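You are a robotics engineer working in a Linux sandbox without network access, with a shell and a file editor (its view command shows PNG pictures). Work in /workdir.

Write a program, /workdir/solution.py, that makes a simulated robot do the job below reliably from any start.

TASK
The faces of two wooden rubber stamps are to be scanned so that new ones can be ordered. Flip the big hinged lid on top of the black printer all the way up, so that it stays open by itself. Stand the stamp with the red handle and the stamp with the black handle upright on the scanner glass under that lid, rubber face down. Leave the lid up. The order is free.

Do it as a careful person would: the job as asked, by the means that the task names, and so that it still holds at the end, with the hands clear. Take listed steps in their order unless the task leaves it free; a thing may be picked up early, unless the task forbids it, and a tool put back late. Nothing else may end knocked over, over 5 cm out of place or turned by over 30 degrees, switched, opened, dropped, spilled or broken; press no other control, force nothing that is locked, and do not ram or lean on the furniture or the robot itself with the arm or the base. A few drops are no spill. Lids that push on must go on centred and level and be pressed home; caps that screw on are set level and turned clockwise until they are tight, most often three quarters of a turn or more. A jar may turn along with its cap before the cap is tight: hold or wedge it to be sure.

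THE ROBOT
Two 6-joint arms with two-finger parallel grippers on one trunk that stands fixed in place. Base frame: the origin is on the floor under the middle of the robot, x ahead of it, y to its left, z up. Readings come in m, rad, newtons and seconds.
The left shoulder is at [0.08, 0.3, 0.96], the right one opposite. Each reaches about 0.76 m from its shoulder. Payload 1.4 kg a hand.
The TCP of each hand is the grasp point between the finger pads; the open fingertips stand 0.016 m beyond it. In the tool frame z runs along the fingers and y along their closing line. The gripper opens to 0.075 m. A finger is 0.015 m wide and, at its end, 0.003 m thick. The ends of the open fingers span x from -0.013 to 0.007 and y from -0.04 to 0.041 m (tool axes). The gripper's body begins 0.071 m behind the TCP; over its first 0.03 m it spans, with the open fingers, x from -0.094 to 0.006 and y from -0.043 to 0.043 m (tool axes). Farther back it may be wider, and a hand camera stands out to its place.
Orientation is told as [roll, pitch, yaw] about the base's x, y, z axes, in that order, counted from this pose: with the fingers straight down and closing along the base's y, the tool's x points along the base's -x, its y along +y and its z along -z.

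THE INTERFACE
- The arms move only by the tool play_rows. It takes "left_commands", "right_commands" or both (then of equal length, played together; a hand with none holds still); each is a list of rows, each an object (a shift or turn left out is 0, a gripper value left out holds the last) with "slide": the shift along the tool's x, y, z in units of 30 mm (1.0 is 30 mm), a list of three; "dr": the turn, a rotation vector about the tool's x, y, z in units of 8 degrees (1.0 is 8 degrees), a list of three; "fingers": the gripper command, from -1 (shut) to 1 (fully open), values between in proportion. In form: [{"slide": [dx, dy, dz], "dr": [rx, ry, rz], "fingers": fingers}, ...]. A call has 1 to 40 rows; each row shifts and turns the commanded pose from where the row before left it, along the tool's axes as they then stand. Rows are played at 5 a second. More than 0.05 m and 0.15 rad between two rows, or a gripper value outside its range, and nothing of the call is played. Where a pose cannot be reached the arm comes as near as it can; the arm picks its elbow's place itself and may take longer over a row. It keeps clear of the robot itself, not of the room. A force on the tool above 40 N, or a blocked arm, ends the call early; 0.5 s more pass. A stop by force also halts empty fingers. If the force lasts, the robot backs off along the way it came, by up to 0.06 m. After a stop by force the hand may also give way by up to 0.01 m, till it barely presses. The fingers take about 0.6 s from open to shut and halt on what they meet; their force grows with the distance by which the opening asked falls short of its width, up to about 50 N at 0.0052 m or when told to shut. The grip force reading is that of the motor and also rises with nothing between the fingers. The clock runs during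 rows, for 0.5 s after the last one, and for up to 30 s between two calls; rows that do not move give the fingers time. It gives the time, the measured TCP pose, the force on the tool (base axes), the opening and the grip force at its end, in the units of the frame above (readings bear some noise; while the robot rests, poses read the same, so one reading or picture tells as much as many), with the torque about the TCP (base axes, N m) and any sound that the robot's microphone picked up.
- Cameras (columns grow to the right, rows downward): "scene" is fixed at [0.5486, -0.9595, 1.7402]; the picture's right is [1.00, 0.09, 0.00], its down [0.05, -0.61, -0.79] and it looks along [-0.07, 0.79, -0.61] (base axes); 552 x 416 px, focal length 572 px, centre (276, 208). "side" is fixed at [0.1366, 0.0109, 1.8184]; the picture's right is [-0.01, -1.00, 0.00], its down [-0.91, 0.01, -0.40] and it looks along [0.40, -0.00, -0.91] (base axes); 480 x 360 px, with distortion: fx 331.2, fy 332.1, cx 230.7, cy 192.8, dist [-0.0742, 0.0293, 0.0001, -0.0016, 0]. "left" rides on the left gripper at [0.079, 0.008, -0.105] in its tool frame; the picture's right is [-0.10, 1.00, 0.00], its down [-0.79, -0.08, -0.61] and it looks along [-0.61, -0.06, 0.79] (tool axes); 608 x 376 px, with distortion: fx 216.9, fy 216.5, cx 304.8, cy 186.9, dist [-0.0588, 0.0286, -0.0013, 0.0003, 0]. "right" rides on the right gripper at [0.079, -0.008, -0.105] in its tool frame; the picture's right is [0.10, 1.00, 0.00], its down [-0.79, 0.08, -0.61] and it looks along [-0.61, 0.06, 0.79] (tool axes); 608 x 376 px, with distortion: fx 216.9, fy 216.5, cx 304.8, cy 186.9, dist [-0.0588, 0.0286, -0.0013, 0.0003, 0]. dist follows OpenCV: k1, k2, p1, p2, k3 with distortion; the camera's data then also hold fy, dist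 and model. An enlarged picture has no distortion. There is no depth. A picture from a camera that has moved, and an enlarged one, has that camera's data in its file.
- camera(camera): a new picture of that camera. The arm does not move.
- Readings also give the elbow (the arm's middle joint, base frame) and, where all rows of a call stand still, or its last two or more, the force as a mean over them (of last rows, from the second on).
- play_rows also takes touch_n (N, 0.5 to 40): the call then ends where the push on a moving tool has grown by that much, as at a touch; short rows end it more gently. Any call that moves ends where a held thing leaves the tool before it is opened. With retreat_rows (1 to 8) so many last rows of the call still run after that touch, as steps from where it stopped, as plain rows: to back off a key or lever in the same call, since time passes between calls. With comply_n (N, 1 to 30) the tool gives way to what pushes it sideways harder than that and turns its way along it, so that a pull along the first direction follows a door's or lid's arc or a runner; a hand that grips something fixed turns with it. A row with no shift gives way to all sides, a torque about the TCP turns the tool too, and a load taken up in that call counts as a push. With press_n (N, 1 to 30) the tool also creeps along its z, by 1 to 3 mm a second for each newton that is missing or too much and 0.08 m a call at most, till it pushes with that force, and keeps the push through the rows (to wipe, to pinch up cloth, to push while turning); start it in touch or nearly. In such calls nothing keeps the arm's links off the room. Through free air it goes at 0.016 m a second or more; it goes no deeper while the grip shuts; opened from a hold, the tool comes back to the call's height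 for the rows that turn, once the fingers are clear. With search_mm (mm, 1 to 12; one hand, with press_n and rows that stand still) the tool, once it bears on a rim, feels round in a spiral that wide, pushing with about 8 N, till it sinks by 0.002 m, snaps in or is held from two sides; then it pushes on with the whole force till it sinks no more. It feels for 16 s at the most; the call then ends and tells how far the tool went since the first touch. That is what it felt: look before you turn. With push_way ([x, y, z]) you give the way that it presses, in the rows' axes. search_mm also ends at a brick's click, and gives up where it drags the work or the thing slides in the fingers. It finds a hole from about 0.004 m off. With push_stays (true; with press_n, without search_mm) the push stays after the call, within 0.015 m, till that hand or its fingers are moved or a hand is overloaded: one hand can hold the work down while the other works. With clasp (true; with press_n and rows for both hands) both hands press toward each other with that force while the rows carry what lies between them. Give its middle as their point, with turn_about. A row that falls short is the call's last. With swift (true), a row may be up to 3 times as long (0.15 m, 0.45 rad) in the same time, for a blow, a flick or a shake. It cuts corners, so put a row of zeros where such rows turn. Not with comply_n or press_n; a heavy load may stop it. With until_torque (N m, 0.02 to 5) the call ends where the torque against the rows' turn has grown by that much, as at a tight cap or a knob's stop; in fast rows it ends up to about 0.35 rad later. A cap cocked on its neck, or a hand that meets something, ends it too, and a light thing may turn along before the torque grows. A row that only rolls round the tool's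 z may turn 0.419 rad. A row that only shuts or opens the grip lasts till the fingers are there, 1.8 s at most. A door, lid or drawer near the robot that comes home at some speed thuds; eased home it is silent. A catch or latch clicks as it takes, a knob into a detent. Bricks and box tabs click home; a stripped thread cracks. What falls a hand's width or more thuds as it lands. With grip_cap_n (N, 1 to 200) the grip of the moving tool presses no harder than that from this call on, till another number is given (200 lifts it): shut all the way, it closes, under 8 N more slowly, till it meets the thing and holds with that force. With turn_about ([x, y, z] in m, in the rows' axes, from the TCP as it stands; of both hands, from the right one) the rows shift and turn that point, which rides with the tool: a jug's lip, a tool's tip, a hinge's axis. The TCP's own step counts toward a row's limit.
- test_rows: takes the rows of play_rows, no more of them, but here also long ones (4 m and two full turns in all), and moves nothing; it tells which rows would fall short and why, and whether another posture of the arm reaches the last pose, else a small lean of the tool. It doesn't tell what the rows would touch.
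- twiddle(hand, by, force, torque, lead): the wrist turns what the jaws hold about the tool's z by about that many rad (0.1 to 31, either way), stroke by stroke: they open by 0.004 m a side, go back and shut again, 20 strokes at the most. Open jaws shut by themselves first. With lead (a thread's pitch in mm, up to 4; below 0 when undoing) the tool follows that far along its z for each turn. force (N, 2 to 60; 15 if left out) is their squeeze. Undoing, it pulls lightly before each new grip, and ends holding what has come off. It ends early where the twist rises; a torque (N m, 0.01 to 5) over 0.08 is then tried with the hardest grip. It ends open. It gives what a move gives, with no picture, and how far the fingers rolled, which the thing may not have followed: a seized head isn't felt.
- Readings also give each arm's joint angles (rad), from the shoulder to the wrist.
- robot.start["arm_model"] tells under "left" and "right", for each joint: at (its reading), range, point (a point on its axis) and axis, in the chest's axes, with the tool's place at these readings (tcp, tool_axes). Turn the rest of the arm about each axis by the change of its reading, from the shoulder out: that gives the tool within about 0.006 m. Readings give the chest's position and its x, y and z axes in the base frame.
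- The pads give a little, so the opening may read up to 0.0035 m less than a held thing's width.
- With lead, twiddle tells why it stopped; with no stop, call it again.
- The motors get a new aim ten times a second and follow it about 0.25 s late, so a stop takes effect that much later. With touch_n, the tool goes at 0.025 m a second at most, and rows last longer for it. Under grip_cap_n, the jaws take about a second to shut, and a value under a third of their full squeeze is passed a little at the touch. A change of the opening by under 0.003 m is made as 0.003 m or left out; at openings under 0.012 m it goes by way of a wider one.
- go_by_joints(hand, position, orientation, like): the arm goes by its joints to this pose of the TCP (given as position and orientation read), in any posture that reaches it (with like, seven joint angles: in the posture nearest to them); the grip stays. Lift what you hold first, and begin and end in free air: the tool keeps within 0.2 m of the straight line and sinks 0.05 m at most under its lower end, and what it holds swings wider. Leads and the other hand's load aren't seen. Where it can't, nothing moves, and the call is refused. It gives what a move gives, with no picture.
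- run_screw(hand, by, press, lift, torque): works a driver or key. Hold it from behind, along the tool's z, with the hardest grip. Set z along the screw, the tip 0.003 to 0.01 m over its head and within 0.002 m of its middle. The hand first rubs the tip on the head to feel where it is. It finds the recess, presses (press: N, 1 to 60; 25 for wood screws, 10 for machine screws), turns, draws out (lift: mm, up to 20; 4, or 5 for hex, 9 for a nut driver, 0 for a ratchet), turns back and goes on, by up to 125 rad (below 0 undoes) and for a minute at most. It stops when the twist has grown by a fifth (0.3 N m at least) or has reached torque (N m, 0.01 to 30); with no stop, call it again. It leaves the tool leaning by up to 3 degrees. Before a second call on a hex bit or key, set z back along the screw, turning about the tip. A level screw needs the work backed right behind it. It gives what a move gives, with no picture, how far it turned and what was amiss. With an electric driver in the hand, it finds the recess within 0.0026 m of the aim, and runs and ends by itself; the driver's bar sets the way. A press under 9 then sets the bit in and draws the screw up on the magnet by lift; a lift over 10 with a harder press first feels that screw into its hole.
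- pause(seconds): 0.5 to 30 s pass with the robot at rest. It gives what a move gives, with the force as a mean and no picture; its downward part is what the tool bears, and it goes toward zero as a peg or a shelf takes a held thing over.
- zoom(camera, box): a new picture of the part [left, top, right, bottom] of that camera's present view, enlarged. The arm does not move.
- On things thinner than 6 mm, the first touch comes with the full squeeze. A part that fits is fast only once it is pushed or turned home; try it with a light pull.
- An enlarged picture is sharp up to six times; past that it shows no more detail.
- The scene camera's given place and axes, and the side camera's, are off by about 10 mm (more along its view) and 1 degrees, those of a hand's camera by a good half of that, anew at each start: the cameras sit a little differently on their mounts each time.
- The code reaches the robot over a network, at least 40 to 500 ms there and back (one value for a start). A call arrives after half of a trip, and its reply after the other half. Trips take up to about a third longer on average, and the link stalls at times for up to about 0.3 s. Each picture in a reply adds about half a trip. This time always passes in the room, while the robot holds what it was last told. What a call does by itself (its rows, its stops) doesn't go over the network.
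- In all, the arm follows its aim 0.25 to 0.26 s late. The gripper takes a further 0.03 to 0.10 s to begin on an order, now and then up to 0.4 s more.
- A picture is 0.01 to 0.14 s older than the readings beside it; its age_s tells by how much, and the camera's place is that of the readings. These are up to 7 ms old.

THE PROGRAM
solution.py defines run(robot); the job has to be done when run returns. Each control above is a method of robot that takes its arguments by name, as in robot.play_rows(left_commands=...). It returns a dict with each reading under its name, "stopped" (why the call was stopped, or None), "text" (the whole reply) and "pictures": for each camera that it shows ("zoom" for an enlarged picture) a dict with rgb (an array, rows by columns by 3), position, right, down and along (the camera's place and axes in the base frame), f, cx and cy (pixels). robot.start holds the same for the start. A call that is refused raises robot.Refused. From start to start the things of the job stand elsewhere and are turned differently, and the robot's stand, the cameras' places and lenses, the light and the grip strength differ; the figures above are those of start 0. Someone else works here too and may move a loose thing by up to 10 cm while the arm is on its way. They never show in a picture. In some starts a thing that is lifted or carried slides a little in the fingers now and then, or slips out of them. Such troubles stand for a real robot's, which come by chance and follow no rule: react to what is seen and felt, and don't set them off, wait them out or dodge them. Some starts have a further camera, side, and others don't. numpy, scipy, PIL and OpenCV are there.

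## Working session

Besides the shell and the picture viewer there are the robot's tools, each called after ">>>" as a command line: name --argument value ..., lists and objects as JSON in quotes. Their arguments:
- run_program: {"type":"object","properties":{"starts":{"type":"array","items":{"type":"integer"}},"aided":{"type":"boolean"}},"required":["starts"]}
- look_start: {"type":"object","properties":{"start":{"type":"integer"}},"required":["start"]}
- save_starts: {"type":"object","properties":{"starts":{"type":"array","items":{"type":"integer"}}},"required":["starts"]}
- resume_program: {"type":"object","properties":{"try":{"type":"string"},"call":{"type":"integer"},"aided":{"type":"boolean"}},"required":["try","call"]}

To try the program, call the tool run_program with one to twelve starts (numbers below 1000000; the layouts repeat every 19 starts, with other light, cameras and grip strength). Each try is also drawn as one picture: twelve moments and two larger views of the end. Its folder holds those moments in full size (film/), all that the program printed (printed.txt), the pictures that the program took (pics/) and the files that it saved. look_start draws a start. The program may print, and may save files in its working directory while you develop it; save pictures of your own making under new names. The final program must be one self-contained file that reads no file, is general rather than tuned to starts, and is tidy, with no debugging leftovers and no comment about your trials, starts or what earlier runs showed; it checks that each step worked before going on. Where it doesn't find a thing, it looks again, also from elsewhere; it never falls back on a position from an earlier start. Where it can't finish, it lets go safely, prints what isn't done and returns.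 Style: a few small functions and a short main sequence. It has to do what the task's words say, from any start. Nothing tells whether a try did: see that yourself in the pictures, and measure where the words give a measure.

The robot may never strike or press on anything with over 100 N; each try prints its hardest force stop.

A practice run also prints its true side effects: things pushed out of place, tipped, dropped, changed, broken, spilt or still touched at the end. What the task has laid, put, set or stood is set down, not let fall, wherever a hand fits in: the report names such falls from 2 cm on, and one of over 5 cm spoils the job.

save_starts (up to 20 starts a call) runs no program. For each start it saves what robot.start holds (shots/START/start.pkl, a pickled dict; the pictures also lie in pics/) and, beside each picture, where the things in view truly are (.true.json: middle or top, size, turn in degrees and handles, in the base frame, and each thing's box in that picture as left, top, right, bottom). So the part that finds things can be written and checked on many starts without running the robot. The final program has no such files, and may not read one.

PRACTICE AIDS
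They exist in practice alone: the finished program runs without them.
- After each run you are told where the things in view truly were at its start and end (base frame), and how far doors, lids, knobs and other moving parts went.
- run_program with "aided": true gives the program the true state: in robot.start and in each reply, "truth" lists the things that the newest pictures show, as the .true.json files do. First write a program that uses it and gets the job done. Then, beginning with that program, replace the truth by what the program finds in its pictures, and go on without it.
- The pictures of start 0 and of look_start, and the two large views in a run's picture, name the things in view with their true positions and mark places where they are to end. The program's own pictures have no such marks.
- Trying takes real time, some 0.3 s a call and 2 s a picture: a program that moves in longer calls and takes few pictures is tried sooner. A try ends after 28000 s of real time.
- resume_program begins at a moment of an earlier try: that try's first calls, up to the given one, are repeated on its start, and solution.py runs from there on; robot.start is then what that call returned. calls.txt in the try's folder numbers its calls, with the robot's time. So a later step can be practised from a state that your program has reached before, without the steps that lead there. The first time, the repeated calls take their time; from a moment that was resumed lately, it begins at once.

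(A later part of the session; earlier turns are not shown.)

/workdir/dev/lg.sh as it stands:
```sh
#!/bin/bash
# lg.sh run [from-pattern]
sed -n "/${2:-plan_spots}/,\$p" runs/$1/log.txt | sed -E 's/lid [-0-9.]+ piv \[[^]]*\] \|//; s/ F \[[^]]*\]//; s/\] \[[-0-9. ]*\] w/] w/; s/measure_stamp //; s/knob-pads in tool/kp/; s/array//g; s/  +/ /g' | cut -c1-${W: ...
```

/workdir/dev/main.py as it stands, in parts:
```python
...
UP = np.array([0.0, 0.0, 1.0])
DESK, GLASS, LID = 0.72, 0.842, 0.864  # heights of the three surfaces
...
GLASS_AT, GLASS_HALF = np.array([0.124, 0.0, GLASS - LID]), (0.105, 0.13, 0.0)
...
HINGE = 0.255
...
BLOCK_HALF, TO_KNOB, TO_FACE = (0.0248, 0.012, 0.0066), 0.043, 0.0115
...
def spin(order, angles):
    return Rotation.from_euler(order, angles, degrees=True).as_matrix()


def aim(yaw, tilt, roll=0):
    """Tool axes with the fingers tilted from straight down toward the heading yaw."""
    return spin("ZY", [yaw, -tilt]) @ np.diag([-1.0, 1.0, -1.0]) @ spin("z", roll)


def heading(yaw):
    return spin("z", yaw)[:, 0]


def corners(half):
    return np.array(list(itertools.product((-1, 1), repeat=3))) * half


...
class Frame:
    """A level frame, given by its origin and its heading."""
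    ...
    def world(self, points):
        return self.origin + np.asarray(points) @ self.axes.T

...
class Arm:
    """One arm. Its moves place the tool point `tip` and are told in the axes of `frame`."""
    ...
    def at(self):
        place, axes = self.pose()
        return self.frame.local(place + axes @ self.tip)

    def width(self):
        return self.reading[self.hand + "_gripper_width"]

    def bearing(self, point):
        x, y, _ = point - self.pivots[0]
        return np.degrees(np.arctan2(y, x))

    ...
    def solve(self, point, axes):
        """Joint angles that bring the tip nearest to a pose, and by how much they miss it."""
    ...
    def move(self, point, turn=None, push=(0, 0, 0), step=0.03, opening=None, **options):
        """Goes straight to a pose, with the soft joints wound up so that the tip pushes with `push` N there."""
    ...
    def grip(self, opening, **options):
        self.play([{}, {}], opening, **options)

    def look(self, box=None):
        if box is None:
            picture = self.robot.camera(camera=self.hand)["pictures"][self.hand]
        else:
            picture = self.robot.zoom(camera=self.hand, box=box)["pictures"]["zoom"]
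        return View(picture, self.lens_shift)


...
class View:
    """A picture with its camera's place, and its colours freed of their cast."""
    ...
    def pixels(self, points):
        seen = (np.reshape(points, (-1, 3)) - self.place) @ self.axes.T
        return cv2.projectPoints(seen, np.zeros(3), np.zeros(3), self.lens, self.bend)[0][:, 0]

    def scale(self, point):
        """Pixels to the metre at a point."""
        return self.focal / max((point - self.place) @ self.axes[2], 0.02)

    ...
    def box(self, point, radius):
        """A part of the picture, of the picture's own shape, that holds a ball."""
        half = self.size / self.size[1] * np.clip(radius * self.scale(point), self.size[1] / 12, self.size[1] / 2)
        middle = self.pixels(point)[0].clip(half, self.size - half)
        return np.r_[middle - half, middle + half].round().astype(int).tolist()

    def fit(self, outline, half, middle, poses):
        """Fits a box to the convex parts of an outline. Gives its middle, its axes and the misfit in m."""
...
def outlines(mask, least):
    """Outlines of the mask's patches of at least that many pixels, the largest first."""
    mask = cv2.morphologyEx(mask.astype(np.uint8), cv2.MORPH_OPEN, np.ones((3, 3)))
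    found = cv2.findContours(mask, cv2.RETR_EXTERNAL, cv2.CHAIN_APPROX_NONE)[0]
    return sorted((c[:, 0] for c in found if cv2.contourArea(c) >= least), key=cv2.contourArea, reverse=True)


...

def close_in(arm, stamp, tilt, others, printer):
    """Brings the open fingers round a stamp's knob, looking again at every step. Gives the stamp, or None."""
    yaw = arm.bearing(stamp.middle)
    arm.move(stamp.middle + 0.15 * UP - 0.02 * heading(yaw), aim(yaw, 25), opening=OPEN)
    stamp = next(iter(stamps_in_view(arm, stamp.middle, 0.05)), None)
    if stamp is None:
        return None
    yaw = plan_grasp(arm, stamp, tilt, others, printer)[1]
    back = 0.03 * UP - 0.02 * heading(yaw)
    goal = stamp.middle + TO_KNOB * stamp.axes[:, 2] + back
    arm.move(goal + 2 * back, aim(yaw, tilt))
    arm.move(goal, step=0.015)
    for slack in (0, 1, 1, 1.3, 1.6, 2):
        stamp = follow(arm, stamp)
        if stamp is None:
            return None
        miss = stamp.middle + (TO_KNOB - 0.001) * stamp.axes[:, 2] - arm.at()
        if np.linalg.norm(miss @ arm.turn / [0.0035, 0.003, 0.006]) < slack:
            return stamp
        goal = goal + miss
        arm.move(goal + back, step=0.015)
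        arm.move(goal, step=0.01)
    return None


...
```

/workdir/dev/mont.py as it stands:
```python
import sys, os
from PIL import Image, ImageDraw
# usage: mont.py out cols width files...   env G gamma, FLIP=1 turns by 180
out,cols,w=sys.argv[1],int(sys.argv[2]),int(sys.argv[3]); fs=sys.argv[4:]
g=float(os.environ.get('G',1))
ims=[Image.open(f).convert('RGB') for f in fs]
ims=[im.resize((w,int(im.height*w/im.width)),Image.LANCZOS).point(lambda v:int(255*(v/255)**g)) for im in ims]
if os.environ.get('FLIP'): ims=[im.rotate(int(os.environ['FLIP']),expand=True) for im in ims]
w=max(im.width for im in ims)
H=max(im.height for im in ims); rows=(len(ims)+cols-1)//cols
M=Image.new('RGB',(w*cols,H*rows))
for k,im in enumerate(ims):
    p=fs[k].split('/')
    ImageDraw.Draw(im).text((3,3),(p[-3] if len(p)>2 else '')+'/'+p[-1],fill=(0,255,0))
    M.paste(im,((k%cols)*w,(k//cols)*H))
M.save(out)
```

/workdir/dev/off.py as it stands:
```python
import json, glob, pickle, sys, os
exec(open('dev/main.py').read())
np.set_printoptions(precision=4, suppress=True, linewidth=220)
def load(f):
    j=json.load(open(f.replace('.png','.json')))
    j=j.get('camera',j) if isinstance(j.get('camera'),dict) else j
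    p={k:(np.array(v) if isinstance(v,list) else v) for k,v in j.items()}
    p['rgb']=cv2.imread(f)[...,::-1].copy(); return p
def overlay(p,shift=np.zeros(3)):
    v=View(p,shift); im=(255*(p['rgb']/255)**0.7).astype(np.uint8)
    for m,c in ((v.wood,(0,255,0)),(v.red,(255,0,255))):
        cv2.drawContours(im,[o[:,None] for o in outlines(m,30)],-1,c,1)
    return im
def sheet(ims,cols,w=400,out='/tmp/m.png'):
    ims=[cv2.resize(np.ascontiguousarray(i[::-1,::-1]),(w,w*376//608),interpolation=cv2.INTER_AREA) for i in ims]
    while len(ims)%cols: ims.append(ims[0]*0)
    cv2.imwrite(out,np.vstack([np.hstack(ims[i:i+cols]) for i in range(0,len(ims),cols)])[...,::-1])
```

```bash
cd /workdir && python3 - <<'E'
exec(open('dev/off.py').read())
s=pickle.load(open('shots/17/start.pkl','rb'))
class R: start=s
L=Arm(R,'left'); A=Arm(R,'right')
for cx,cy in [(0.614,-0.07),(0.614,-0.02),(0.664,-0.12),(0.664,-0.07),(0.714,-0.12),(0.714,-0.07),(0.714,-0.02)]:
    P=Frame([cx-0.125+0.012,cy-0.01,LID],0)
    corner = GLASS_AT + np.array(GLASS_HALF) * [-1, 1, 0]
    side = 0.036 * heading(L.bearing(P.world(corner)) - P.yaw + 90)
    spots = P.world(corner + (0.045 + np.abs(side)) * [1, -1, 0] + [-side, side])
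    print((cx,cy),[(t,[round(np.degrees(L.solve(spots[0]+z*UP,aim(L.bearing(spots[0]),t))[0][2])) for z in (0.06,0.085)]) for t in (48,54,60,64,68,72)])
A.tip=np.array([-0.003, 0.03, 0.016])
for cx,cy in [(0.714,-0.12),(0.714,-0.07),(0.714,-0.02)]:
    P=Frame([cx-0.125+0.012,cy-0.01,LID],0)
    hinge=np.array([HINGE,0,0])
    for rad,y,dy,tilt,roll in [(0.18,-0.085,12,100,-90),(0.18,-0.11,12,100,-90),(0.15,-0.085,12,100,-90),(0.15,-0.11,12,100,-90),(0.18,-0.085,0,100,-90),(0.18,-0.085,0,90,-90),(0.18,-0.085,6,110,-90),(0.18,-0.085,-10,100,-90),(0.18,-0.085,20,100,-90)]:
        p=P.world(hinge + spin("y", 88) @ [-rad, y, -0.018])
        j,m=A.solve(p,aim(dy+A.bearing(p),tilt,roll)); print((cx,cy),rad,y,dy,tilt,np.degrees(j).round(),round(m*1000))
E
```

```text
(0.614, -0.07) [(48, [64, 60]), (54, [75, 72]), (60, [84, 81]), (64, [89, 87]), (68, [93, 91]), (72, [97, 95])]
(0.614, -0.02) [(48, [76, 72]), (54, [85, 82]), (60, [93, 91]), (64, [98, 96]), (68, [102, 100]), (72, [105, 104])]
(0.664, -0.12) [(48, [25, 25]), (54, [30, 14]), (60, [50, 46]), (64, [58, 55]), (68, [65, 63]), (72, [70, 68])]
(0.664, -0.07) [(48, [35, 22]), (54, [54, 49]), (60, [66, 63]), (64, [72, 70]), (68, [77, 75]), (72, [81, 80])]
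(0.714, -0.12) [(48, [5, 11]), (54, [25, 30]), (60, [25, 25]), (64, [14, 21]), (68, [35, 30]), (72, [45, 42])]
(0.714, -0.07) [(48, [11, 10]), (54, [25, 2]), (60, [37, 30]), (64, [48, 44]), (68, [56, 53]), (72, [62, 60])]
(0.714, -0.02) [(48, [5, 8]), (54, [39, 31]), (60, [55, 51]), (64, [62, 60]), (68, [68, 66]), (72, [73, 71])]
(0.714, -0.12) 0.18 -0.085 12 100 [  6.  68.  44. -31.  78. -88.] 0
(0.714, -0.12) 0.18 -0.11 12 100 [  5.  67.  46. -32.  78. -88.] 0
(0.714, -0.12) 0.15 -0.085 12 100 [  6.  70.  45. -36.  78. -88.] 0
(0.714, -0.12) 0.15 -0.11 12 100 [  5.  69.  47. -37.  78. -88.] 0
(0.714, -0.12) 0.18 -0.085 0 100 [ 10.  70.  38. -29.  94. -91.] 0
(0.714, -0.12) 0.18 -0.085 0 90 [ 10.  72.  25.  -7.  94. -90.] 0
(0.714, -0.12) 0.18 -0.085 6 110 [  8.  74.  40. -45.  86. -89.] 0
(0.714, -0.12) 0.18 -0.085 -10 100 [ 13.  83.  14. -17. 106. -93.] 1
(0.714, -0.12) 0.18 -0.085 20 100 [  4.  69.  42. -31.  68. -86.] 0
(0.714, -0.07) 0.18 -0.085 12 100 [ 10.  71.  37. -28.  78. -88.] 0
(0.714, -0.07) 0.18 -0.11 12 100 [  8.  69.  41. -30.  78. -88.] 0
(0.714, -0.07) 0.15 -0.085 12 100 [ 10.  73.  39. -33.  78. -88.] 0
(0.714, -0.07) 0.15 -0.11 12 100 [  8.  71.  43. -35.  78. -88.] 0
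(0.714, -0.07) 0.18 -0.085 0 100 [ 14.  75.  29. -24.  94. -91.] 0
(0.714, -0.07) 0.18 -0.085 0 90 [ 14.  80.   9.   1.  94. -90.] 5
(0.714, -0.07) 0.18 -0.085 6 110 [ 12.  78.  32. -40.  86. -89.] 0
(0.714, -0.07) 0.18 -0.085 -10 100 [ 17.  88.   2. -11. 106. -93.] 9
(0.714, -0.07) 0.18 -0.085 20 100 [  8.  72.  34. -28.  68. -86.] 0
(0.714, -0.02) 0.18 -0.085 12 100 [ 14.  80.  19. -19.  78. -88.] 0
(0.714, -0.02) 0.18 -0.11 12 100 [ 12.  74.  31. -25.  78. -88.] 0
(0.714, -0.02) 0.15 -0.085 12 100 [ 14.  80.  25. -26.  78. -88.] 0
(0.714, -0.02) 0.15 -0.11 12 100 [ 12.  76.  34. -30.  78. -88.] 0
(0.714, -0.02) 0.18 -0.085 0 100 [ 17.  86.   7. -13.  94. -91.] 6
(0.714, -0.02) 0.18 -0.085 0 90 [ 17.  72.  25.  -8.  94. -90.] 16
(0.714, -0.02) 0.18 -0.085 6 110 [ 16.  85.  18. -33.  86. -89.] 4
(0.714, -0.02) 0.18 -0.085 -10 100 [ 20.  75.  30. -25. 106. -93.] 18
(0.714, -0.02) 0.18 -0.085 20 100 [ 11.  83.  14. -17.  68. -86.] 2
```

```bash
cd /workdir && python3 - <<'E'
exec(open('dev/off.py').read())
d='runs/021_start36/pics/'
sheet([overlay(load(d+f)) for f in ('122_left.png','123_zoom.png','126_left.png','127_zoom.png','131_left.png','132_zoom.png')],2,600)
E
```

```text
(no output)
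```

View /tmp/m.png

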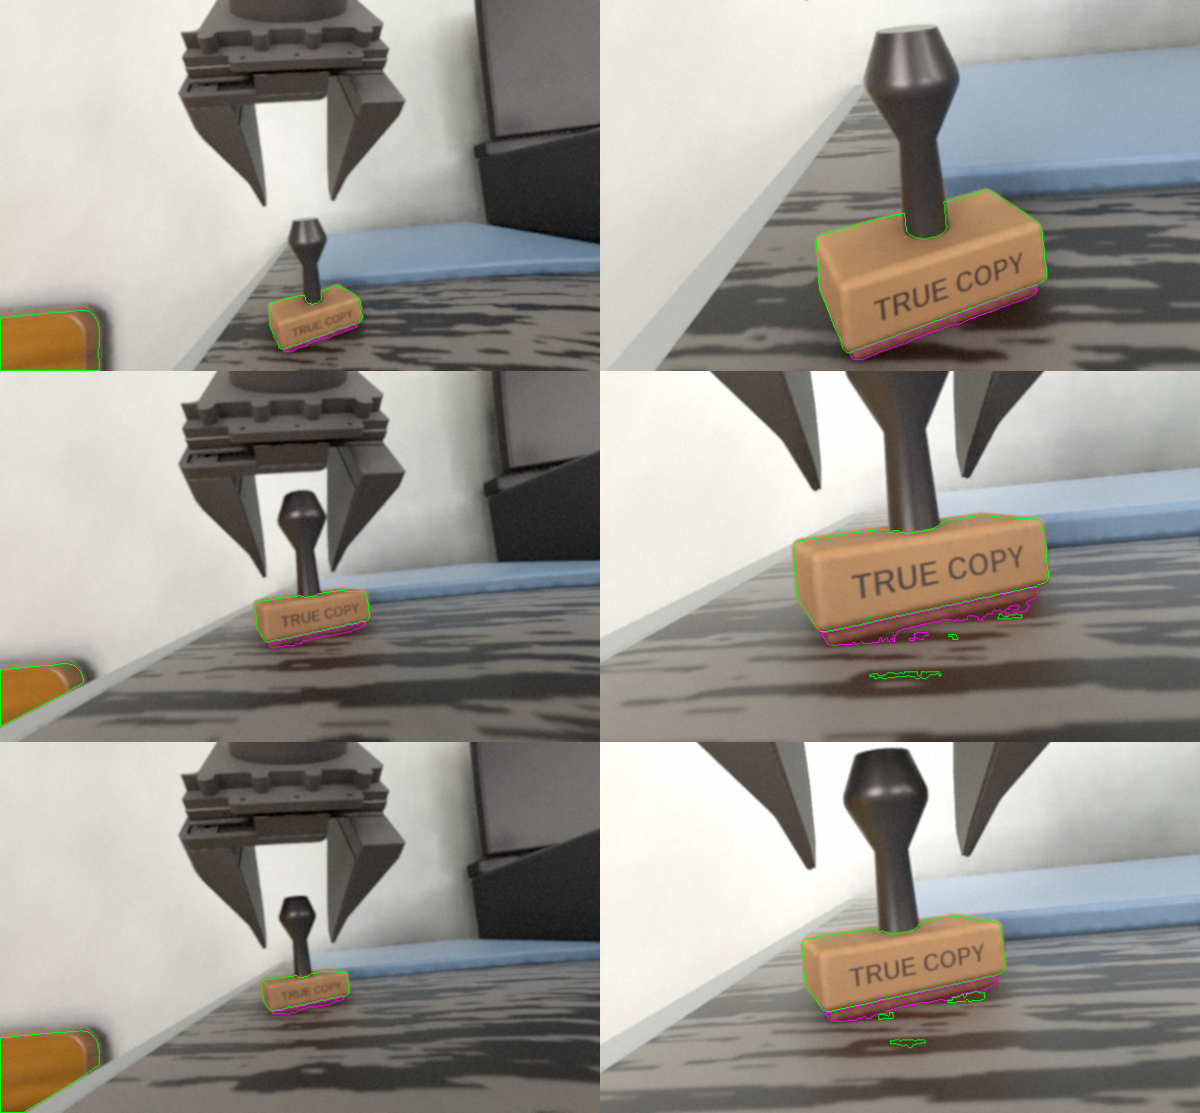

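```bash
cd /workdir && cat > dev/trackset.py <<'E'
# builds a list of (zoom picture, lens shift, prior middle, axes, result) from logged follow calls
exec(open('dev/off.py').read())
import re
def nums(s): return np.array(re.findall(r'-?\d+\.?\d*(?:e-?\d+)?',s),float)
def cases(run):
    zooms=iter(sorted(glob.glob(f'runs/{run}/pics/*zoom.png'))); out=[]; shift=np.zeros(3); axes=None; held=False
    L=open(f'runs/{run}/log.txt').read().splitlines()
    for i,l in enumerate(L):
        if l.startswith('== calibrate'): shift=nums(l)/1000
        if l.startswith('carry'): held=True
        if l.startswith('close_in'): held=False
        if l.startswith('   fit'):
            z=next(zooms); n=nums(l[l.index('['):])
            if n[-1]<0.5:
                up=n[3:6]/np.linalg.norm(n[3:6]); x=heading(n[6]); x=x-up*(x@up)/up[2]*0; x[2]=-(x[:2]@up[:2])/up[2]; x/=np.linalg.norm(x)
                axes=np.c_[x,np.cross(up,x),up]; prior=n[:3]
        if l.startswith('   match'):
            z=next(zooms); n=nums(l)
            if not held: out.append((z,shift,prior,axes,n[:3],n[3]))
            prior=n[:3]
    return out
E
python3 - <<'E'
import os; os.chdir('/workdir')
exec(open('dev/trackset.py').read())
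def match(self, half, middle, axes, reach, sig):
    margin = int(reach * self.scale(middle))
    wood, best = np.pad(self.woodiness.astype(np.float32), margin), (-1, middle)
    for share in 1 + np.linspace(-1, 1, 11) * reach / np.linalg.norm(middle - self.place):
        place = self.place + share * (middle - self.place)
        hull = cv2.convexHull((16 * self.pixels(place + corners(half) @ axes.T)).astype(np.int32))
        shape = cv2.dilate(cv2.fillConvexPoly(np.zeros(self.wood.shape, np.float32), hull, 1, shift=4), None)
        edge = shape - cv2.GaussianBlur(shape, (0, 0), sig*self.scale(middle))
        _, score, _, shift = cv2.minMaxLoc(cv2.matchTemplate(wood, edge / (edge.clip(0).sum() + 1), cv2.TM_CCORR))
        if score > best[0]:
            best = score, place + (np.array(shift) - margin) @ self.axes[:2] / self.scale(place)
    return best[::-1]
for run in ('021_start0','021_start1','021_start3','021_start12','021_start36'):
    for z,sh,prior,axes,res,sc in cases(run):
        v=View(load(z),sh)
        m,s1=match(v,BLOCK_HALF,prior,axes,0.03,0.004); m2,s2=match(v,BLOCK_HALF,m,axes,0.008,0.0015)
        found=outlines(v.wood,1e-4*v.scale(prior)**2)
        if found:
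            o=min(found,key=lambda o:np.linalg.norm(o.mean(0)-v.pixels(m2))); f,ax,mis=v.fit(o,BLOCK_HALF,m2,[axes])
        print(z[5:],'old',np.round(1000*(res-prior),1),sc,'| coarse',np.round(1000*(m-prior),1),round(s1,2),'fine',np.round(1000*(m2-prior),1),round(s2,2),'| fit',np.round(1000*(f-prior),1),round(mis*1000,2),axes[:2,2].round(2),ax[:2,2].round(2))
E
```

```text
021_start0/pics/075_zoom.png old [-1.5  4.7  2.2] 0.51 | coarse [0.6 4.4 1.5] 0.76 fine [-0.8  4.3  1.9] 0.59 | fit [-0.8  4.6  2.2] 0.11 [0.   0.09] [-0.02  0.05]
021_start0/pics/079_zoom.png old [ 0.2  1.5 -1.3] 0.51 | coarse [ 0.2  1.5 -1.3] 0.74 fine [ 0.2  1.5 -1.3] 0.59 | fit [-0.2  1.6 -0.8] 0.12 [0.   0.09] [-0.02  0.06]
021_start0/pics/122_zoom.png old [-1.   6.3  2.3] 0.62 | coarse [-3.8  7.   3.9] 0.8 fine [-2.4  6.6  2.9] 0.68 | fit [-1.9  6.7  2.7] 0.11 [-0.    0.05] [-0.    0.05]
021_start0/pics/126_zoom.png old [-1.1  1.9 -0.8] 0.65 | coarse [ 0.4  1.5 -1.3] 0.8 fine [-1.1  1.9 -0.8] 0.7 | fit [-1.5  2.  -0.6] 0.1 [-0.    0.05] [0.   0.05]
021_start1/pics/075_zoom.png old [1.3 4.7 0.5] 0.66 | coarse [0.2 4.8 1. ] 0.79 fine [1.7 4.7 0.3] 0.7 | fit [0.7 4.5 0.8] 0.08 [-0.01  0.02] [0.   0.05]
021_start1/pics/080_zoom.png old [-1.   2.1  0.2] 0.67 | coarse [ 0.1  2.3 -0.1] 0.79 fine [ 0.1  2.  -0.1] 0.69 | fit [-0.2  2.  -0.2] 0.09 [-0.01  0.02] [0.   0.05]
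021_start1/pics/121_zoom.png old [0.2 6.3 1.5] 0.6 | coarse [-2.   7.7  2.6] 0.73 fine [0.6 6.2 1.1] 0.69 | fit [2.1 5.2 0.3] 0.11 [0.04 0.04] [0.02 0.05]
021_start1/pics/125_zoom.png old [ 2.3  1.7 -0.7] 0.61 | coarse [ 1.3  2.2 -0.3] 0.75 fine [ 2.6  1.5 -0.8] 0.66 | fit [ 3.4  0.9 -1.2] 0.12 [0.04 0.04] [0.02 0.05]
021_start3/pics/077_zoom.png old [-6.3  0.7  1. ] 0.62 | coarse [-5.6  0.5  0.4] 0.76 fine [-5.5  0.7  0.7] 0.68 | fit [-5.1  0.7  0.6] 0.17 [-0.01 -0.01] [-0.02 -0.03]
021_start3/pics/082_zoom.png old [-0.3 -1.3 -1.5] 0.61 | coarse [-0.3 -1.2 -1.8] 0.75 fine [-0.2 -1.  -1.5] 0.66 | fit [ 1.4 -1.3 -1.9] 0.21 [-0.01 -0.01] [-0.03 -0.02]
021_start3/pics/086_zoom.png old [-1.3 -0.1  0.5] 0.6 | coarse [-0.1 -0.3  0.3] 0.76 fine [ 1.4 -0.8 -0.4] 0.65 | fit [ 1.4 -0.5 -0.2] 0.19 [-0.01 -0.01] [-0.03 -0.02]
021_start3/pics/126_zoom.png old [-6.4 -0.8  4.6] 0.69 | coarse [-6.  -0.5  4.5] 0.81 fine [-6.  -0.5  4.5] 0.73 | fit [-5.  -0.8  4. ] 0.1 [-0.01 -0.01] [-0.03 -0.02]
021_start3/pics/130_zoom.png old [-0.2 -1.6 -1.3] 0.69 | coarse [-0.2 -1.6 -1.3] 0.79 fine [-0.2 -1.6 -1.3] 0.72 | fit [ 0.5 -1.6 -1.4] 0.1 [-0.01 -0.01] [-0.04 -0.03]
021_start12/pics/075_zoom.png old [ 0.3 -1.9  0.7] 0.68 | coarse [-0.6 -1.4  1.3] 0.79 fine [ 0.6 -2.1  0.5] 0.73 | fit [-0.1 -1.7  1. ] 0.09 [-0.01 -0.01] [-0.01 -0.01]
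021_start12/pics/079_zoom.png old [-1.1 -2.  -0.4] 0.68 | coarse [-1.1 -2.  -0.5] 0.81 fine [-1.1 -2.  -0.5] 0.74 | fit [-1.2 -2.1 -0.6] 0.09 [-0.01 -0.01] [-0.01 -0.  ]
021_start12/pics/122_zoom.png old [ 1.2 -2.5 -1.1] 0.69 | coarse [ 0.2 -2.6 -0.5] 0.83 fine [ 0.2 -2.6 -0.2] 0.74 | fit [ 0.8 -2.4 -0.7] 0.12 [ 0.03 -0.  ] [ 0.01 -0.01]
021_start12/pics/126_zoom.png old [ 0.3 -2.9  0.1] 0.66 | coarse [ 0.3 -3.2  0. ] 0.81 fine [ 0.3 -2.9  0.1] 0.71 | fit [ 1.4 -2.9 -0.5] 0.1 [ 0.03 -0.  ] [ 0.01 -0.01]
021_start12/pics/145_zoom.png old [ 1.  -2.1 -2. ] 0.68 | coarse [ 0.  -2.2 -1.3] 0.8 fine [ 0.  -2.2 -1.3] 0.73 | fit [ 1.  -2.1 -1.9] 0.13 [ 0.04 -0.01] [ 0.02 -0.01]
021_start12/pics/150_zoom.png old [ 0.1 -1.7 -0.4] 0.64 | coarse [ 0.1 -2.  -0.7] 0.81 fine [ 0.1 -1.7 -0.4] 0.71 | fit [ 1.2 -1.8 -1. ] 0.14 [ 0.04 -0.01] [ 0.01 -0.01]
021_start36/pics/065_zoom.png old [-13.6  -0.2  12.5] 0.61 | coarse [-7.2 -1.3 10.7] 0.75 fine [-13.2  -0.3  12.4] 0.67 | fit [-12.5  -0.7  12.3] 0.11 [-0.07  0.02] [-0.07  0.05]
021_start36/pics/070_zoom.png old [-1.1 -0.2 -0.9] 0.59 | coarse [ 0.1 -0.5 -1.4] 0.75 fine [ 0.1 -0.2 -1.4] 0.63 | fit [ 0.4 -0.4 -1.4] 0.1 [-0.07  0.02] [-0.08  0.05]
021_start36/pics/118_zoom.png old [  8.2  -1.2 -16.6] 0.43 | coarse [0. 0. 0.] 0.86 fine [0. 0. 0.] 0.74 | fit [ 0.1 -0.1 -0.1] 0.14 [-0.08 -0.  ] [-0.09 -0.01]
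021_start36/pics/123_zoom.png old [-26.   -6.6  11.5] 0.46 | coarse [-27.   -8.   15.9] 0.84 fine [-27.   -8.   15.9] 0.78 | fit [-28.4  -8.2  16.4] 0.1 [-0.08 -0.  ] [-0.08  0.02]
021_start36/pics/127_zoom.png old [-4.4 -0.9  3.8] 0.67 | coarse [-5.8 -2.1  1.4] 0.85 fine [-4.2 -1.9  1. ] 0.75 | fit [-4.8 -1.9  1.1] 0.09 [-0.08 -0.  ] [-0.09  0.01]
021_start36/pics/132_zoom.png old [ 0.   0.3 -0.2] 0.68 | coarse [0. 0. 0.] 0.83 fine [0. 0. 0.] 0.75 | fit [ 0.2  0.1 -0.1] 0.11 [-0.08 -0.  ] [-0.08  0.01]
021_start36/pics/201_zoom.png old [ 5.1 -6.1 15.2] 0.13 | coarse [-22.1  -5.4  -6.1] 0.0 fine [-27.8  -7.1  -7.8] 0.0 | fit [ 63.8  -3.7 -56.8] 0.91 [0.82 0.3 ] [0.82 0.37]
021_start36/pics/249_zoom.png old [  0.2 -10.5  13.3] 0.14 | coarse [16.5 44.2 41.8] 0.15 fine [19.5 47.1 36.3] 0.14 | fit [33.5 25.1 -2.2] 0.25 [0.83 0.3 ] [0.91 0.34]
```

```bash
cd /workdir && W=200 dev/lg.sh 021_start12 | sed -n '/survey_glass/,$p' | head -42; sed -n '95,125p' runs/021_start12/calls.txt | tr '\n' ';'
```

```text
== survey_glass {'red': ([ 0.5823, -0.0574, 0.8605])}
survey_des:380 t141 [0.3638 0.2603 0.9865] e [ 3.8 0.3 -3.4] w 0.0 paid [0.574, -0.057, 0.876] y-163 t0 | true [0.504, 0.362, 0.754] y-147 t0
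 fit [0.5044 0.3654 0.7416] up [ 0.04 -0.01 1. ] yaw 34 misfit 0.15
== survey_desk {'black': ([0.5044, 0.3654, 0.7315])}
close_in:523 t145 [0.4805 0.3638 0.8799] e [-4.1 1.3 -1.5] w 0.0456 paid [0.574, -0.057, 0.876] y-163 t0 | true [0.504, 0.362, 0.754] y-147 t0
 fit [0.5088 0.3675 0.7354] up [ 0.03 -0. 1. ] yaw 34 misfit 0.16
close_in:530 t148 [0.4503 0.3598 0.8631] e [-0.6 1.4 -5.2] w 0.0456 paid [0.574, -0.057, 0.876] y-163 t0 | true [0.504, 0.362, 0.754] y-147 t0
close_in:531 t150 [0.4858 0.3665 0.8055] e [-4.7 2.1 -2.8] w 0.0456 paid [0.574, -0.057, 0.876] y-163 t0 | true [0.504, 0.362, 0.754] y-147 t0
 match [0.51 0.365 0.7343] 0.69
== follow ('black', 'shift', ([ 1.2, -2.5, -1.1]), 'kp', ([ 2.9, -5.5, 37.7]))
close_in:540 t152 [0.4952 0.3633 0.8093] e [-1. 3.6 0.2] w 0.0456 paid [0.574, -0.057, 0.876] y-163 t0 | true [0.504, 0.362, 0.754] y-147 t0
close_in:541 t154 [0.5129 0.3643 0.778 ] e [-3.2 1.6 -1. ] w 0.0456 paid [0.574, -0.057, 0.876] y-163 t0 | true [0.504, 0.362, 0.754] y-147 t0
 match [0.5103 0.3621 0.7344] 0.66
== follow ('black', 'shift', ([ 0.3, -2.9, 0.1]), 'kp', ([ 1.6, -2.1, -0.6]))
== close_in True
carry:560 t157 [0.5238 0.3662 0.7863] e [7.8 3.5 7.2] w 0.0 stopped in row 1 (left hand): the held thing left the tool; the commanded pose is now the paid [0.574, -0.057, 0.876] y-163 t0 | true [0.5, 
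withdraw:577 t159 [0.5247 0.366 0.7871] e [ 0.9 -0.2 0.8] w 0.0459 paid [0.574, -0.057, 0.876] y-163 t0 | true [0.5, 0.365, 0.754] y-155 t0
withdraw:578 t161 [0.5019 0.3637 0.835 ] e [ 2. 1.2 -2.2] w 0.0459 paid [0.574, -0.057, 0.876] y-163 t0 | true [0.5, 0.365, 0.754] y-155 t0
withdraw:579 t163 [0.4718 0.3587 0.993 ] e [-0.5 -0.8 -6.9] w 0.0459 paid [0.574, -0.057, 0.876] y-163 t0 | true [0.5, 0.365, 0.754] y-155 t0
survey_gla:392 t166 [0.5 0.025 1.0359] e [0.1 1.2 2.4] w 0.0 paid [0.574, -0.057, 0.876] y-163 t0 | true [0.5, 0.365, 0.754] y-155 t0
 fit [ 0.5803 -0.0596 0.8601] up [-0.02 -0.04 1. ] yaw -161 misfit 0.13
== survey_glass {'red': ([ 0.5803, -0.0596, 0.8601])}
survey_des:380 t170 [0.3639 0.2613 0.9904] e [3.9 1.3 0.5] w 0.0 paid [0.574, -0.057, 0.876] y-163 t0 | true [0.5, 0.365, 0.754] y-155 t0
 fit [0.4993 0.3673 0.7423] up [ 0.05 -0.02 1. ] yaw 26 misfit 0.15
== survey_desk {'black': ([0.4993, 0.3673, 0.7315])}
close_in:523 t173 [0.4763 0.3618 0.8833] e [-3.3 -2.5 1.8] w 0.0462 paid [0.574, -0.057, 0.876] y-163 t0 | true [0.5, 0.365, 0.754] y-155 t0
 fit [0.5034 0.37 0.7373] up [ 0.04 -0.01 1. ] yaw 25 misfit 0.18
close_in:530 t176 [0.4468 0.3586 0.8673] e [ 0.7 -1.8 -2.8] w 0.0462 paid [0.574, -0.057, 0.876] y-163 t0 | true [0.5, 0.365, 0.754] y-155 t0
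close_in:531 t178 [0.4822 0.365 0.8109] e [-3.4 -1.6 0.8] w 0.0462 paid [0.574, -0.057, 0.876] y-163 t0 | true [0.5, 0.365, 0.754] y-155 t0
 match [0.5044 0.3679 0.7353] 0.68
== follow ('black', 'shift', ([ 1. , -2.2, -2. ]), 'kp', ([ 6.7, -1.2, 40.2]))
close_in:540 t180 [0.4869 0.3649 0.8066] e [-3. -1.2 0.2] w 0.0462 paid [0.574, -0.057, 0.876] y-163 t0 | true [0.5, 0.365, 0.754] y-155 t0
close_in:541 t182 [0.5067 0.3683 0.7774] e [-2.9 -0.9 1. ] w 0.0462 paid [0.574, -0.057, 0.876] y-163 t0 | true [0.5, 0.365, 0.754] y-155 t0
 match [0.5045 0.3662 0.7349] 0.64
== follow ('black', 'shift', ([ 0.1, -1.7, -0.4]), 'kp', ([ 0.1, -2.3, -0.7]))
== close_in True
carry:560 t186 [0.5099 0.3697 0.7787] e [0.4 0.5 2.2] w 0.0223 paid [0.574, -0.057, 0.876] y-163 t0 | true [0.499, 0.367, 0.755] y-155 t4
carry:567 t187 [0.5044 0.3681 0.7999] e [-5.6 -1.6 -8.7] w 0.0223 paid [0.574, -0.057, 0.876] y-163 t0 | true [0.492, 0.365, 0.775] y-155 t4
 match [0.4988 0.3653 0.7566] 0.6
== follow ('black', 'shift', ([1.1, 0.8, 0.3]), 'kp', ([ 2.3, -2.6, -1.8]))
carry:567 t191 [0.4885 0.3658 0.9381] e [-1.7 -0.8 -8.3] w 0.0223 paid [0.574, -0.057, 0.876] y-163 t0 | true [0.476, 0.363, 0.913] y-155 t4
 match [0.4842 0.3628 0.8925] 0.62
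95 145.7 s zoom;96 147.8 s play_rows;97 149.6 s play_rows;98 150.0 s camera;99 150.5 s zoom;100 151.9 s play_rows;101 153.6 s play_rows;102 153.9 s camera;103 154.5 s zoom;104 157.2 s play_rows;105 158.7 s play_rows;106 160.7 s play_rows;107 162.8 s play_rows;108 166.0 s play_rows;109 166.4 s camera;110 166.9 s zoom;111 170.0 s play_rows;112 170.4 s camera;113 170.9 s zoom;114 173.4 s play_rows;115 173.8 s camera;116 174.3 s zoom;117 176.3 s play_rows;118 178.1 s play_rows;119 178.5 s camera;120 179.0 s zoom;121 180.4 s play_rows;122 182.1 s play_rows;123 182.4 s camera;124 183.0 s zoom;125 185.6 s play_rows;
```

```bash
cd /workdir/runs/021_start12/pics && ls | grep png | sed -n '15,60p' | tr '\n' ' '; FLIP=180 python3 ../../../dev/mont.py /tmp/m.png 2 608 125_left.png 126_zoom.png 149_left.png 150_zoom.png 153_left.png 154_zoom.png; grep -E "^carry:560" ../log.txt
```

```text
073_left.png 075_zoom.png 078_left.png 079_zoom.png 083_left.png 084_zoom.png 086_left.png 088_zoom.png 090_left.png 091_zoom.png 094_left.png 095_zoom.png 109_left.png 110_zoom.png 113_left.png 114_zoom.png 116_left.png 117_zoom.png 121_left.png 122_zoom.png 125_left.png 126_zoom.png 133_left.png 134_zoom.png 137_left.png 138_zoom.png 140_left.png 141_zoom.png 144_left.png 145_zoom.png 149_left.png 150_zoom.png 153_left.png 154_zoom.png 157_left.png 158_zoom.png 160_left.png 161_zoom.png 163_left.png 165_zoom.png 178_left.png 179_zoom.png 180_zoom.png carry:560 t107 [0.3559 0.1579 0.7769] e [ 0.2  1.1 -2.2] [0. 0. 0.] F [-1.  2.  3.] w 0.0226  lid 88.0 piv [0.749, -0.102] | paid [0.348, 0.164, 0.754] y-153 t0 | true [0.504, 0.362, 0.754] y-147 t0
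carry:560 t157 [0.5238 0.3662 0.7863] e [7.8 3.5 7.2] [ 0. -2.  0.] F [2. 0. 0.] w 0.0 stopped in row 1 (left hand): the held thing left the tool; the commanded pose is now the  lid 88.0 piv [0.749, -0.102] | paid [0.574, -0.057, 0.876] y-163 t0 | true [0.5, 0.365, 0.754] y-155 t0
carry:560 t186 [0.5099 0.3697 0.7787] e [0.4 0.5 2.2] [-0. -0. -0.] F [-3. -1.  2.] w 0.0223  lid 88.0 piv [0.749, -0.102] | paid [0.574, -0.057, 0.876] y-163 t0 | true [0.499, 0.367, 0.755] y-155 t4
```

View /tmp/m.png

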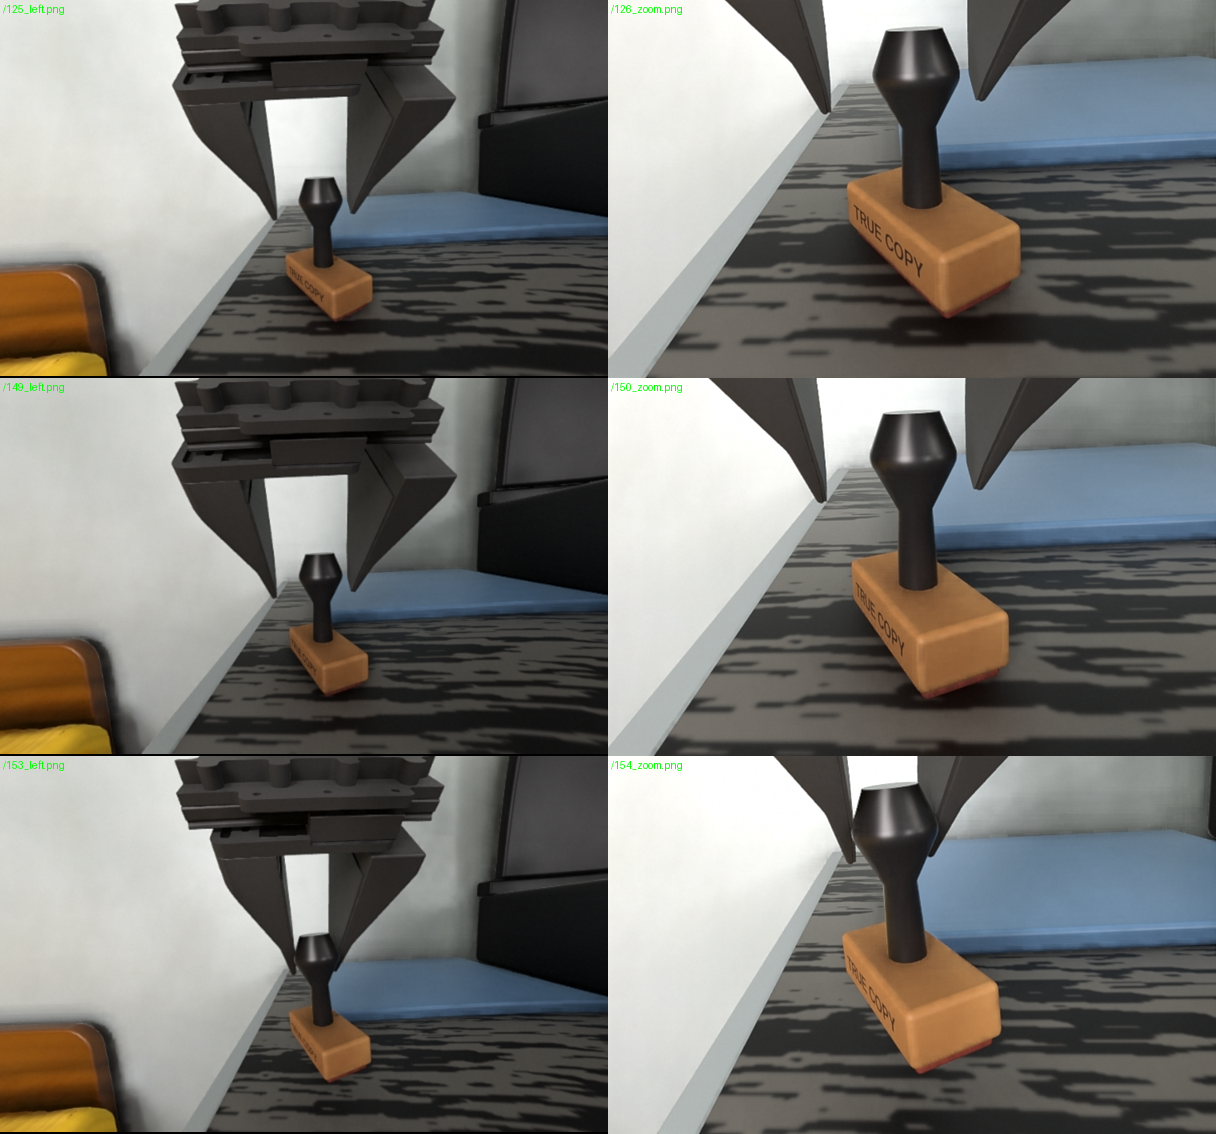

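```bash
cd /workdir && cat > /tmp/exp.py <<'E'

np.set_printoptions(precision=4, suppress=True, linewidth=220)
def run(robot):
    out = open("log.txt", "w")
    r = robot.pause(seconds=0.5)
    robot.start.update({k: v for k, v in r.items() if k not in ("pictures",)})
    a, b = Arm(robot, "left"), Arm(robot, "right")
    def note(tag):
        r = a.reading
        print(tag, a.at(), a.width(), r["left_gripper_force"], r["stopped"], [(t["name"], t["centre"], t["tilt"]) for t in r["truth"] if "stamp" in t["name"]], file=out, flush=True)
    note("start")
    b.move([0.36, -0.1, 0.95], aim(50, 50))
    b.move([0.42, 0.12, 0.86], aim(70, 55))
    def shots():
        v = b.look(); b.look(v.box(a.at(), 0.05))
        v = View(robot.camera(camera="scene")["pictures"]["scene"], np.zeros(3)); robot.zoom(camera="scene", box=v.box(a.at(), 0.05))
    shots()
    a.grip(0.03); note("0.03"); shots()
    a.grip(0, grip_cap_n=25); note("shut"); shots()
E
cat dev/main.py /tmp/exp.py > solution.py
```

```text
(no output)
```

>>> resume_program --try "021_start12" --call 103 --aided true

```text
start 12: the program ran to its end; ended at 171 s after 17 calls; force stops 0; side effects: true copy stamp is still touched; picture: runs/023_start12/film.png
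truly, at the start (base frame, m): scanner lid middle [0.614, -0.07, 0.855], turned to -0.0 degrees (shut 0.0, open 88.0); paid stamp middle [0.348, 0.164, 0.754], turned -153.0 degrees; scanner glass top [0.613, -0.07, 0.842], turned -90.0 degrees; true copy stamp middle [0.504, 0.362, 0.754], turned -147.0 degrees; printer power key middle [0.511, -0.254, 0.864], slid to -0.0 (shut 0.0, open 0.002); printer copy key middle [0.537, -0.254, 0.864], slid to -0.0 (shut 0.0, open 0.002); printer test page key middle [0.563, -0.254, 0.864], slid to -0.0 (shut 0.0, open 0.002); handwritten note middle [0.495, -0.404, 0.75], its own corners [[0.402, -0.452, 0.75], [0.576, -0.471, 0.75], [0.588, -0.356, 0.75], [0.414, -0.338, 0.75]], 100% lying open; printer head cleaning key middle [0.589, -0.254, 0.864], slid to -0.0 (shut 0.0, open 0.002); printer output flap middle [0.485, -0.102, 0.787], turned to 0.0 degrees (shut 0.0, open 88.0); paper slip middle [0.374, -0.095, 0.72], its own corners [[0.365, -0.145, 0.72], [0.424, -0.08, 0.72], [0.384, -0.044, 0.72], [0.325, -0.109, 0.72]], 100% lying open; power strip switch middle [0.617, -0.431, 0.783], turned to 12.0 degrees (shut -12.0, open 12.0); usb lead middle [0.494, -0.543, 0.768]; paper cassette middle [0.559, -0.102, 0.734], slid to 0.0 (shut 0.0, open 0.165); printer plug middle [0.661, -0.421, 0.784], turned 12.0 degrees; wad of copy paper middle [0.573, -0.102, 0.733], turned -90.0 degrees
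truly, at the end (base frame, m): scanner lid middle [0.738, -0.07, 0.987], turned to 88.0 degrees (shut 0.0, open 88.0); paid stamp middle [0.574, -0.057, 0.876], turned -163.0 degrees; scanner glass top [0.623, -0.07, 0.842], turned -90.0 degrees; true copy stamp middle [0.503, 0.364, 0.755], turned -146.0 degrees; document folder middle [0.67, 0.24, 0.726], turned 3.0 degrees; printer output flap middle [0.495, -0.102, 0.787], turned to 0.0 degrees (shut 0.0, open 88.0); paper slip middle [0.374, -0.095, 0.72], its own corners [[0.365, -0.145, 0.72], [0.424, -0.08, 0.72], [0.384, -0.044, 0.72], [0.325, -0.109, 0.72]], 100% lying open; paper cassette middle [0.569, -0.102, 0.734], slid to 0.0 (shut 0.0, open 0.165); wad of copy paper middle [0.583, -0.102, 0.733], turned -90.0 degrees; printer middle [0.641, -0.102, 0.794], turned -90.0 degrees; printer power key middle [0.521, -0.254, 0.864], slid to -0.0 (shut 0.0, open 0.002); printer copy key middle [0.547, -0.254, 0.864], slid to -0.0 (shut 0.0, open 0.002); printer test page key middle [0.573, -0.254, 0.864], slid to -0.0 (shut 0.0, open 0.002); printer head cleaning key middle [0.599, -0.254, 0.864], slid to -0.0 (shut 0.0, open 0.002)
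truly, parts that move: scanner lid turns from 0 (shut) to 88 (open) degrees: -0 at the start, -0 to 88 on the way, 88 at the end; printer power key slides from 0 (shut) to 2 (open) mm: -0 at the start, -0 to -0 on the way, -0 at the end; printer copy key slides from 0 (shut) to 2 (open) mm: -0 at the start, -0 to -0 on the way, -0 at the end; printer test page key slides from 0 (shut) to 2 (open) mm: -0 at the start, -0 to -0 on the way, -0 at the end; printer head cleaning key slides from 0 (shut) to 2 (open) mm: -0 at the start, -0 to -0 on the way, -0 at the end; printer output flap turns from 0 (shut) to 88 (open) degrees: 0 at the start, 0 to 0 on the way, 0 at the end; power strip switch turns from -12 (shut) to 12 (open) degrees: 12 at the start, 12 to 12 on the way, 12 at the end; paper cassette slides from 0 (shut) to 165 (open) mm: 0 at the start, 0 to 0 on the way, 0 at the end
```

```bash
cd /workdir/runs/023_start12 && cat log.txt; ls pics | grep png | tr '\n' ' '; cd pics; Z=$(ls *zoom.png); python3 ../../../dev/mont.py /tmp/m.png 2 608 $Z
```

```text
start [0.5131 0.3644 0.7782] 0.0456 0.1 None [('paid stamp', [0.574, -0.057, 0.876], 0), ('true copy stamp', [0.504, 0.362, 0.754], 0)]
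0.03 [0.5143 0.3649 0.7788] 0.0307 0.1 None [('paid stamp', [0.574, -0.057, 0.876], 0), ('true copy stamp', [0.504, 0.362, 0.754], 0)]
shut [0.5152 0.3651 0.7787] 0.0226 24.5 None [('paid stamp', [0.574, -0.057, 0.876], 0), ('true copy stamp', [0.503, 0.364, 0.755], 3)]
127_zoom.png 132_right.png 133_zoom.png 134_scene.png 135_zoom.png 137_right.png 138_zoom.png 139_scene.png 140_zoom.png 142_right.png 143_zoom.png 144_scene.png 145_zoom.png 
```

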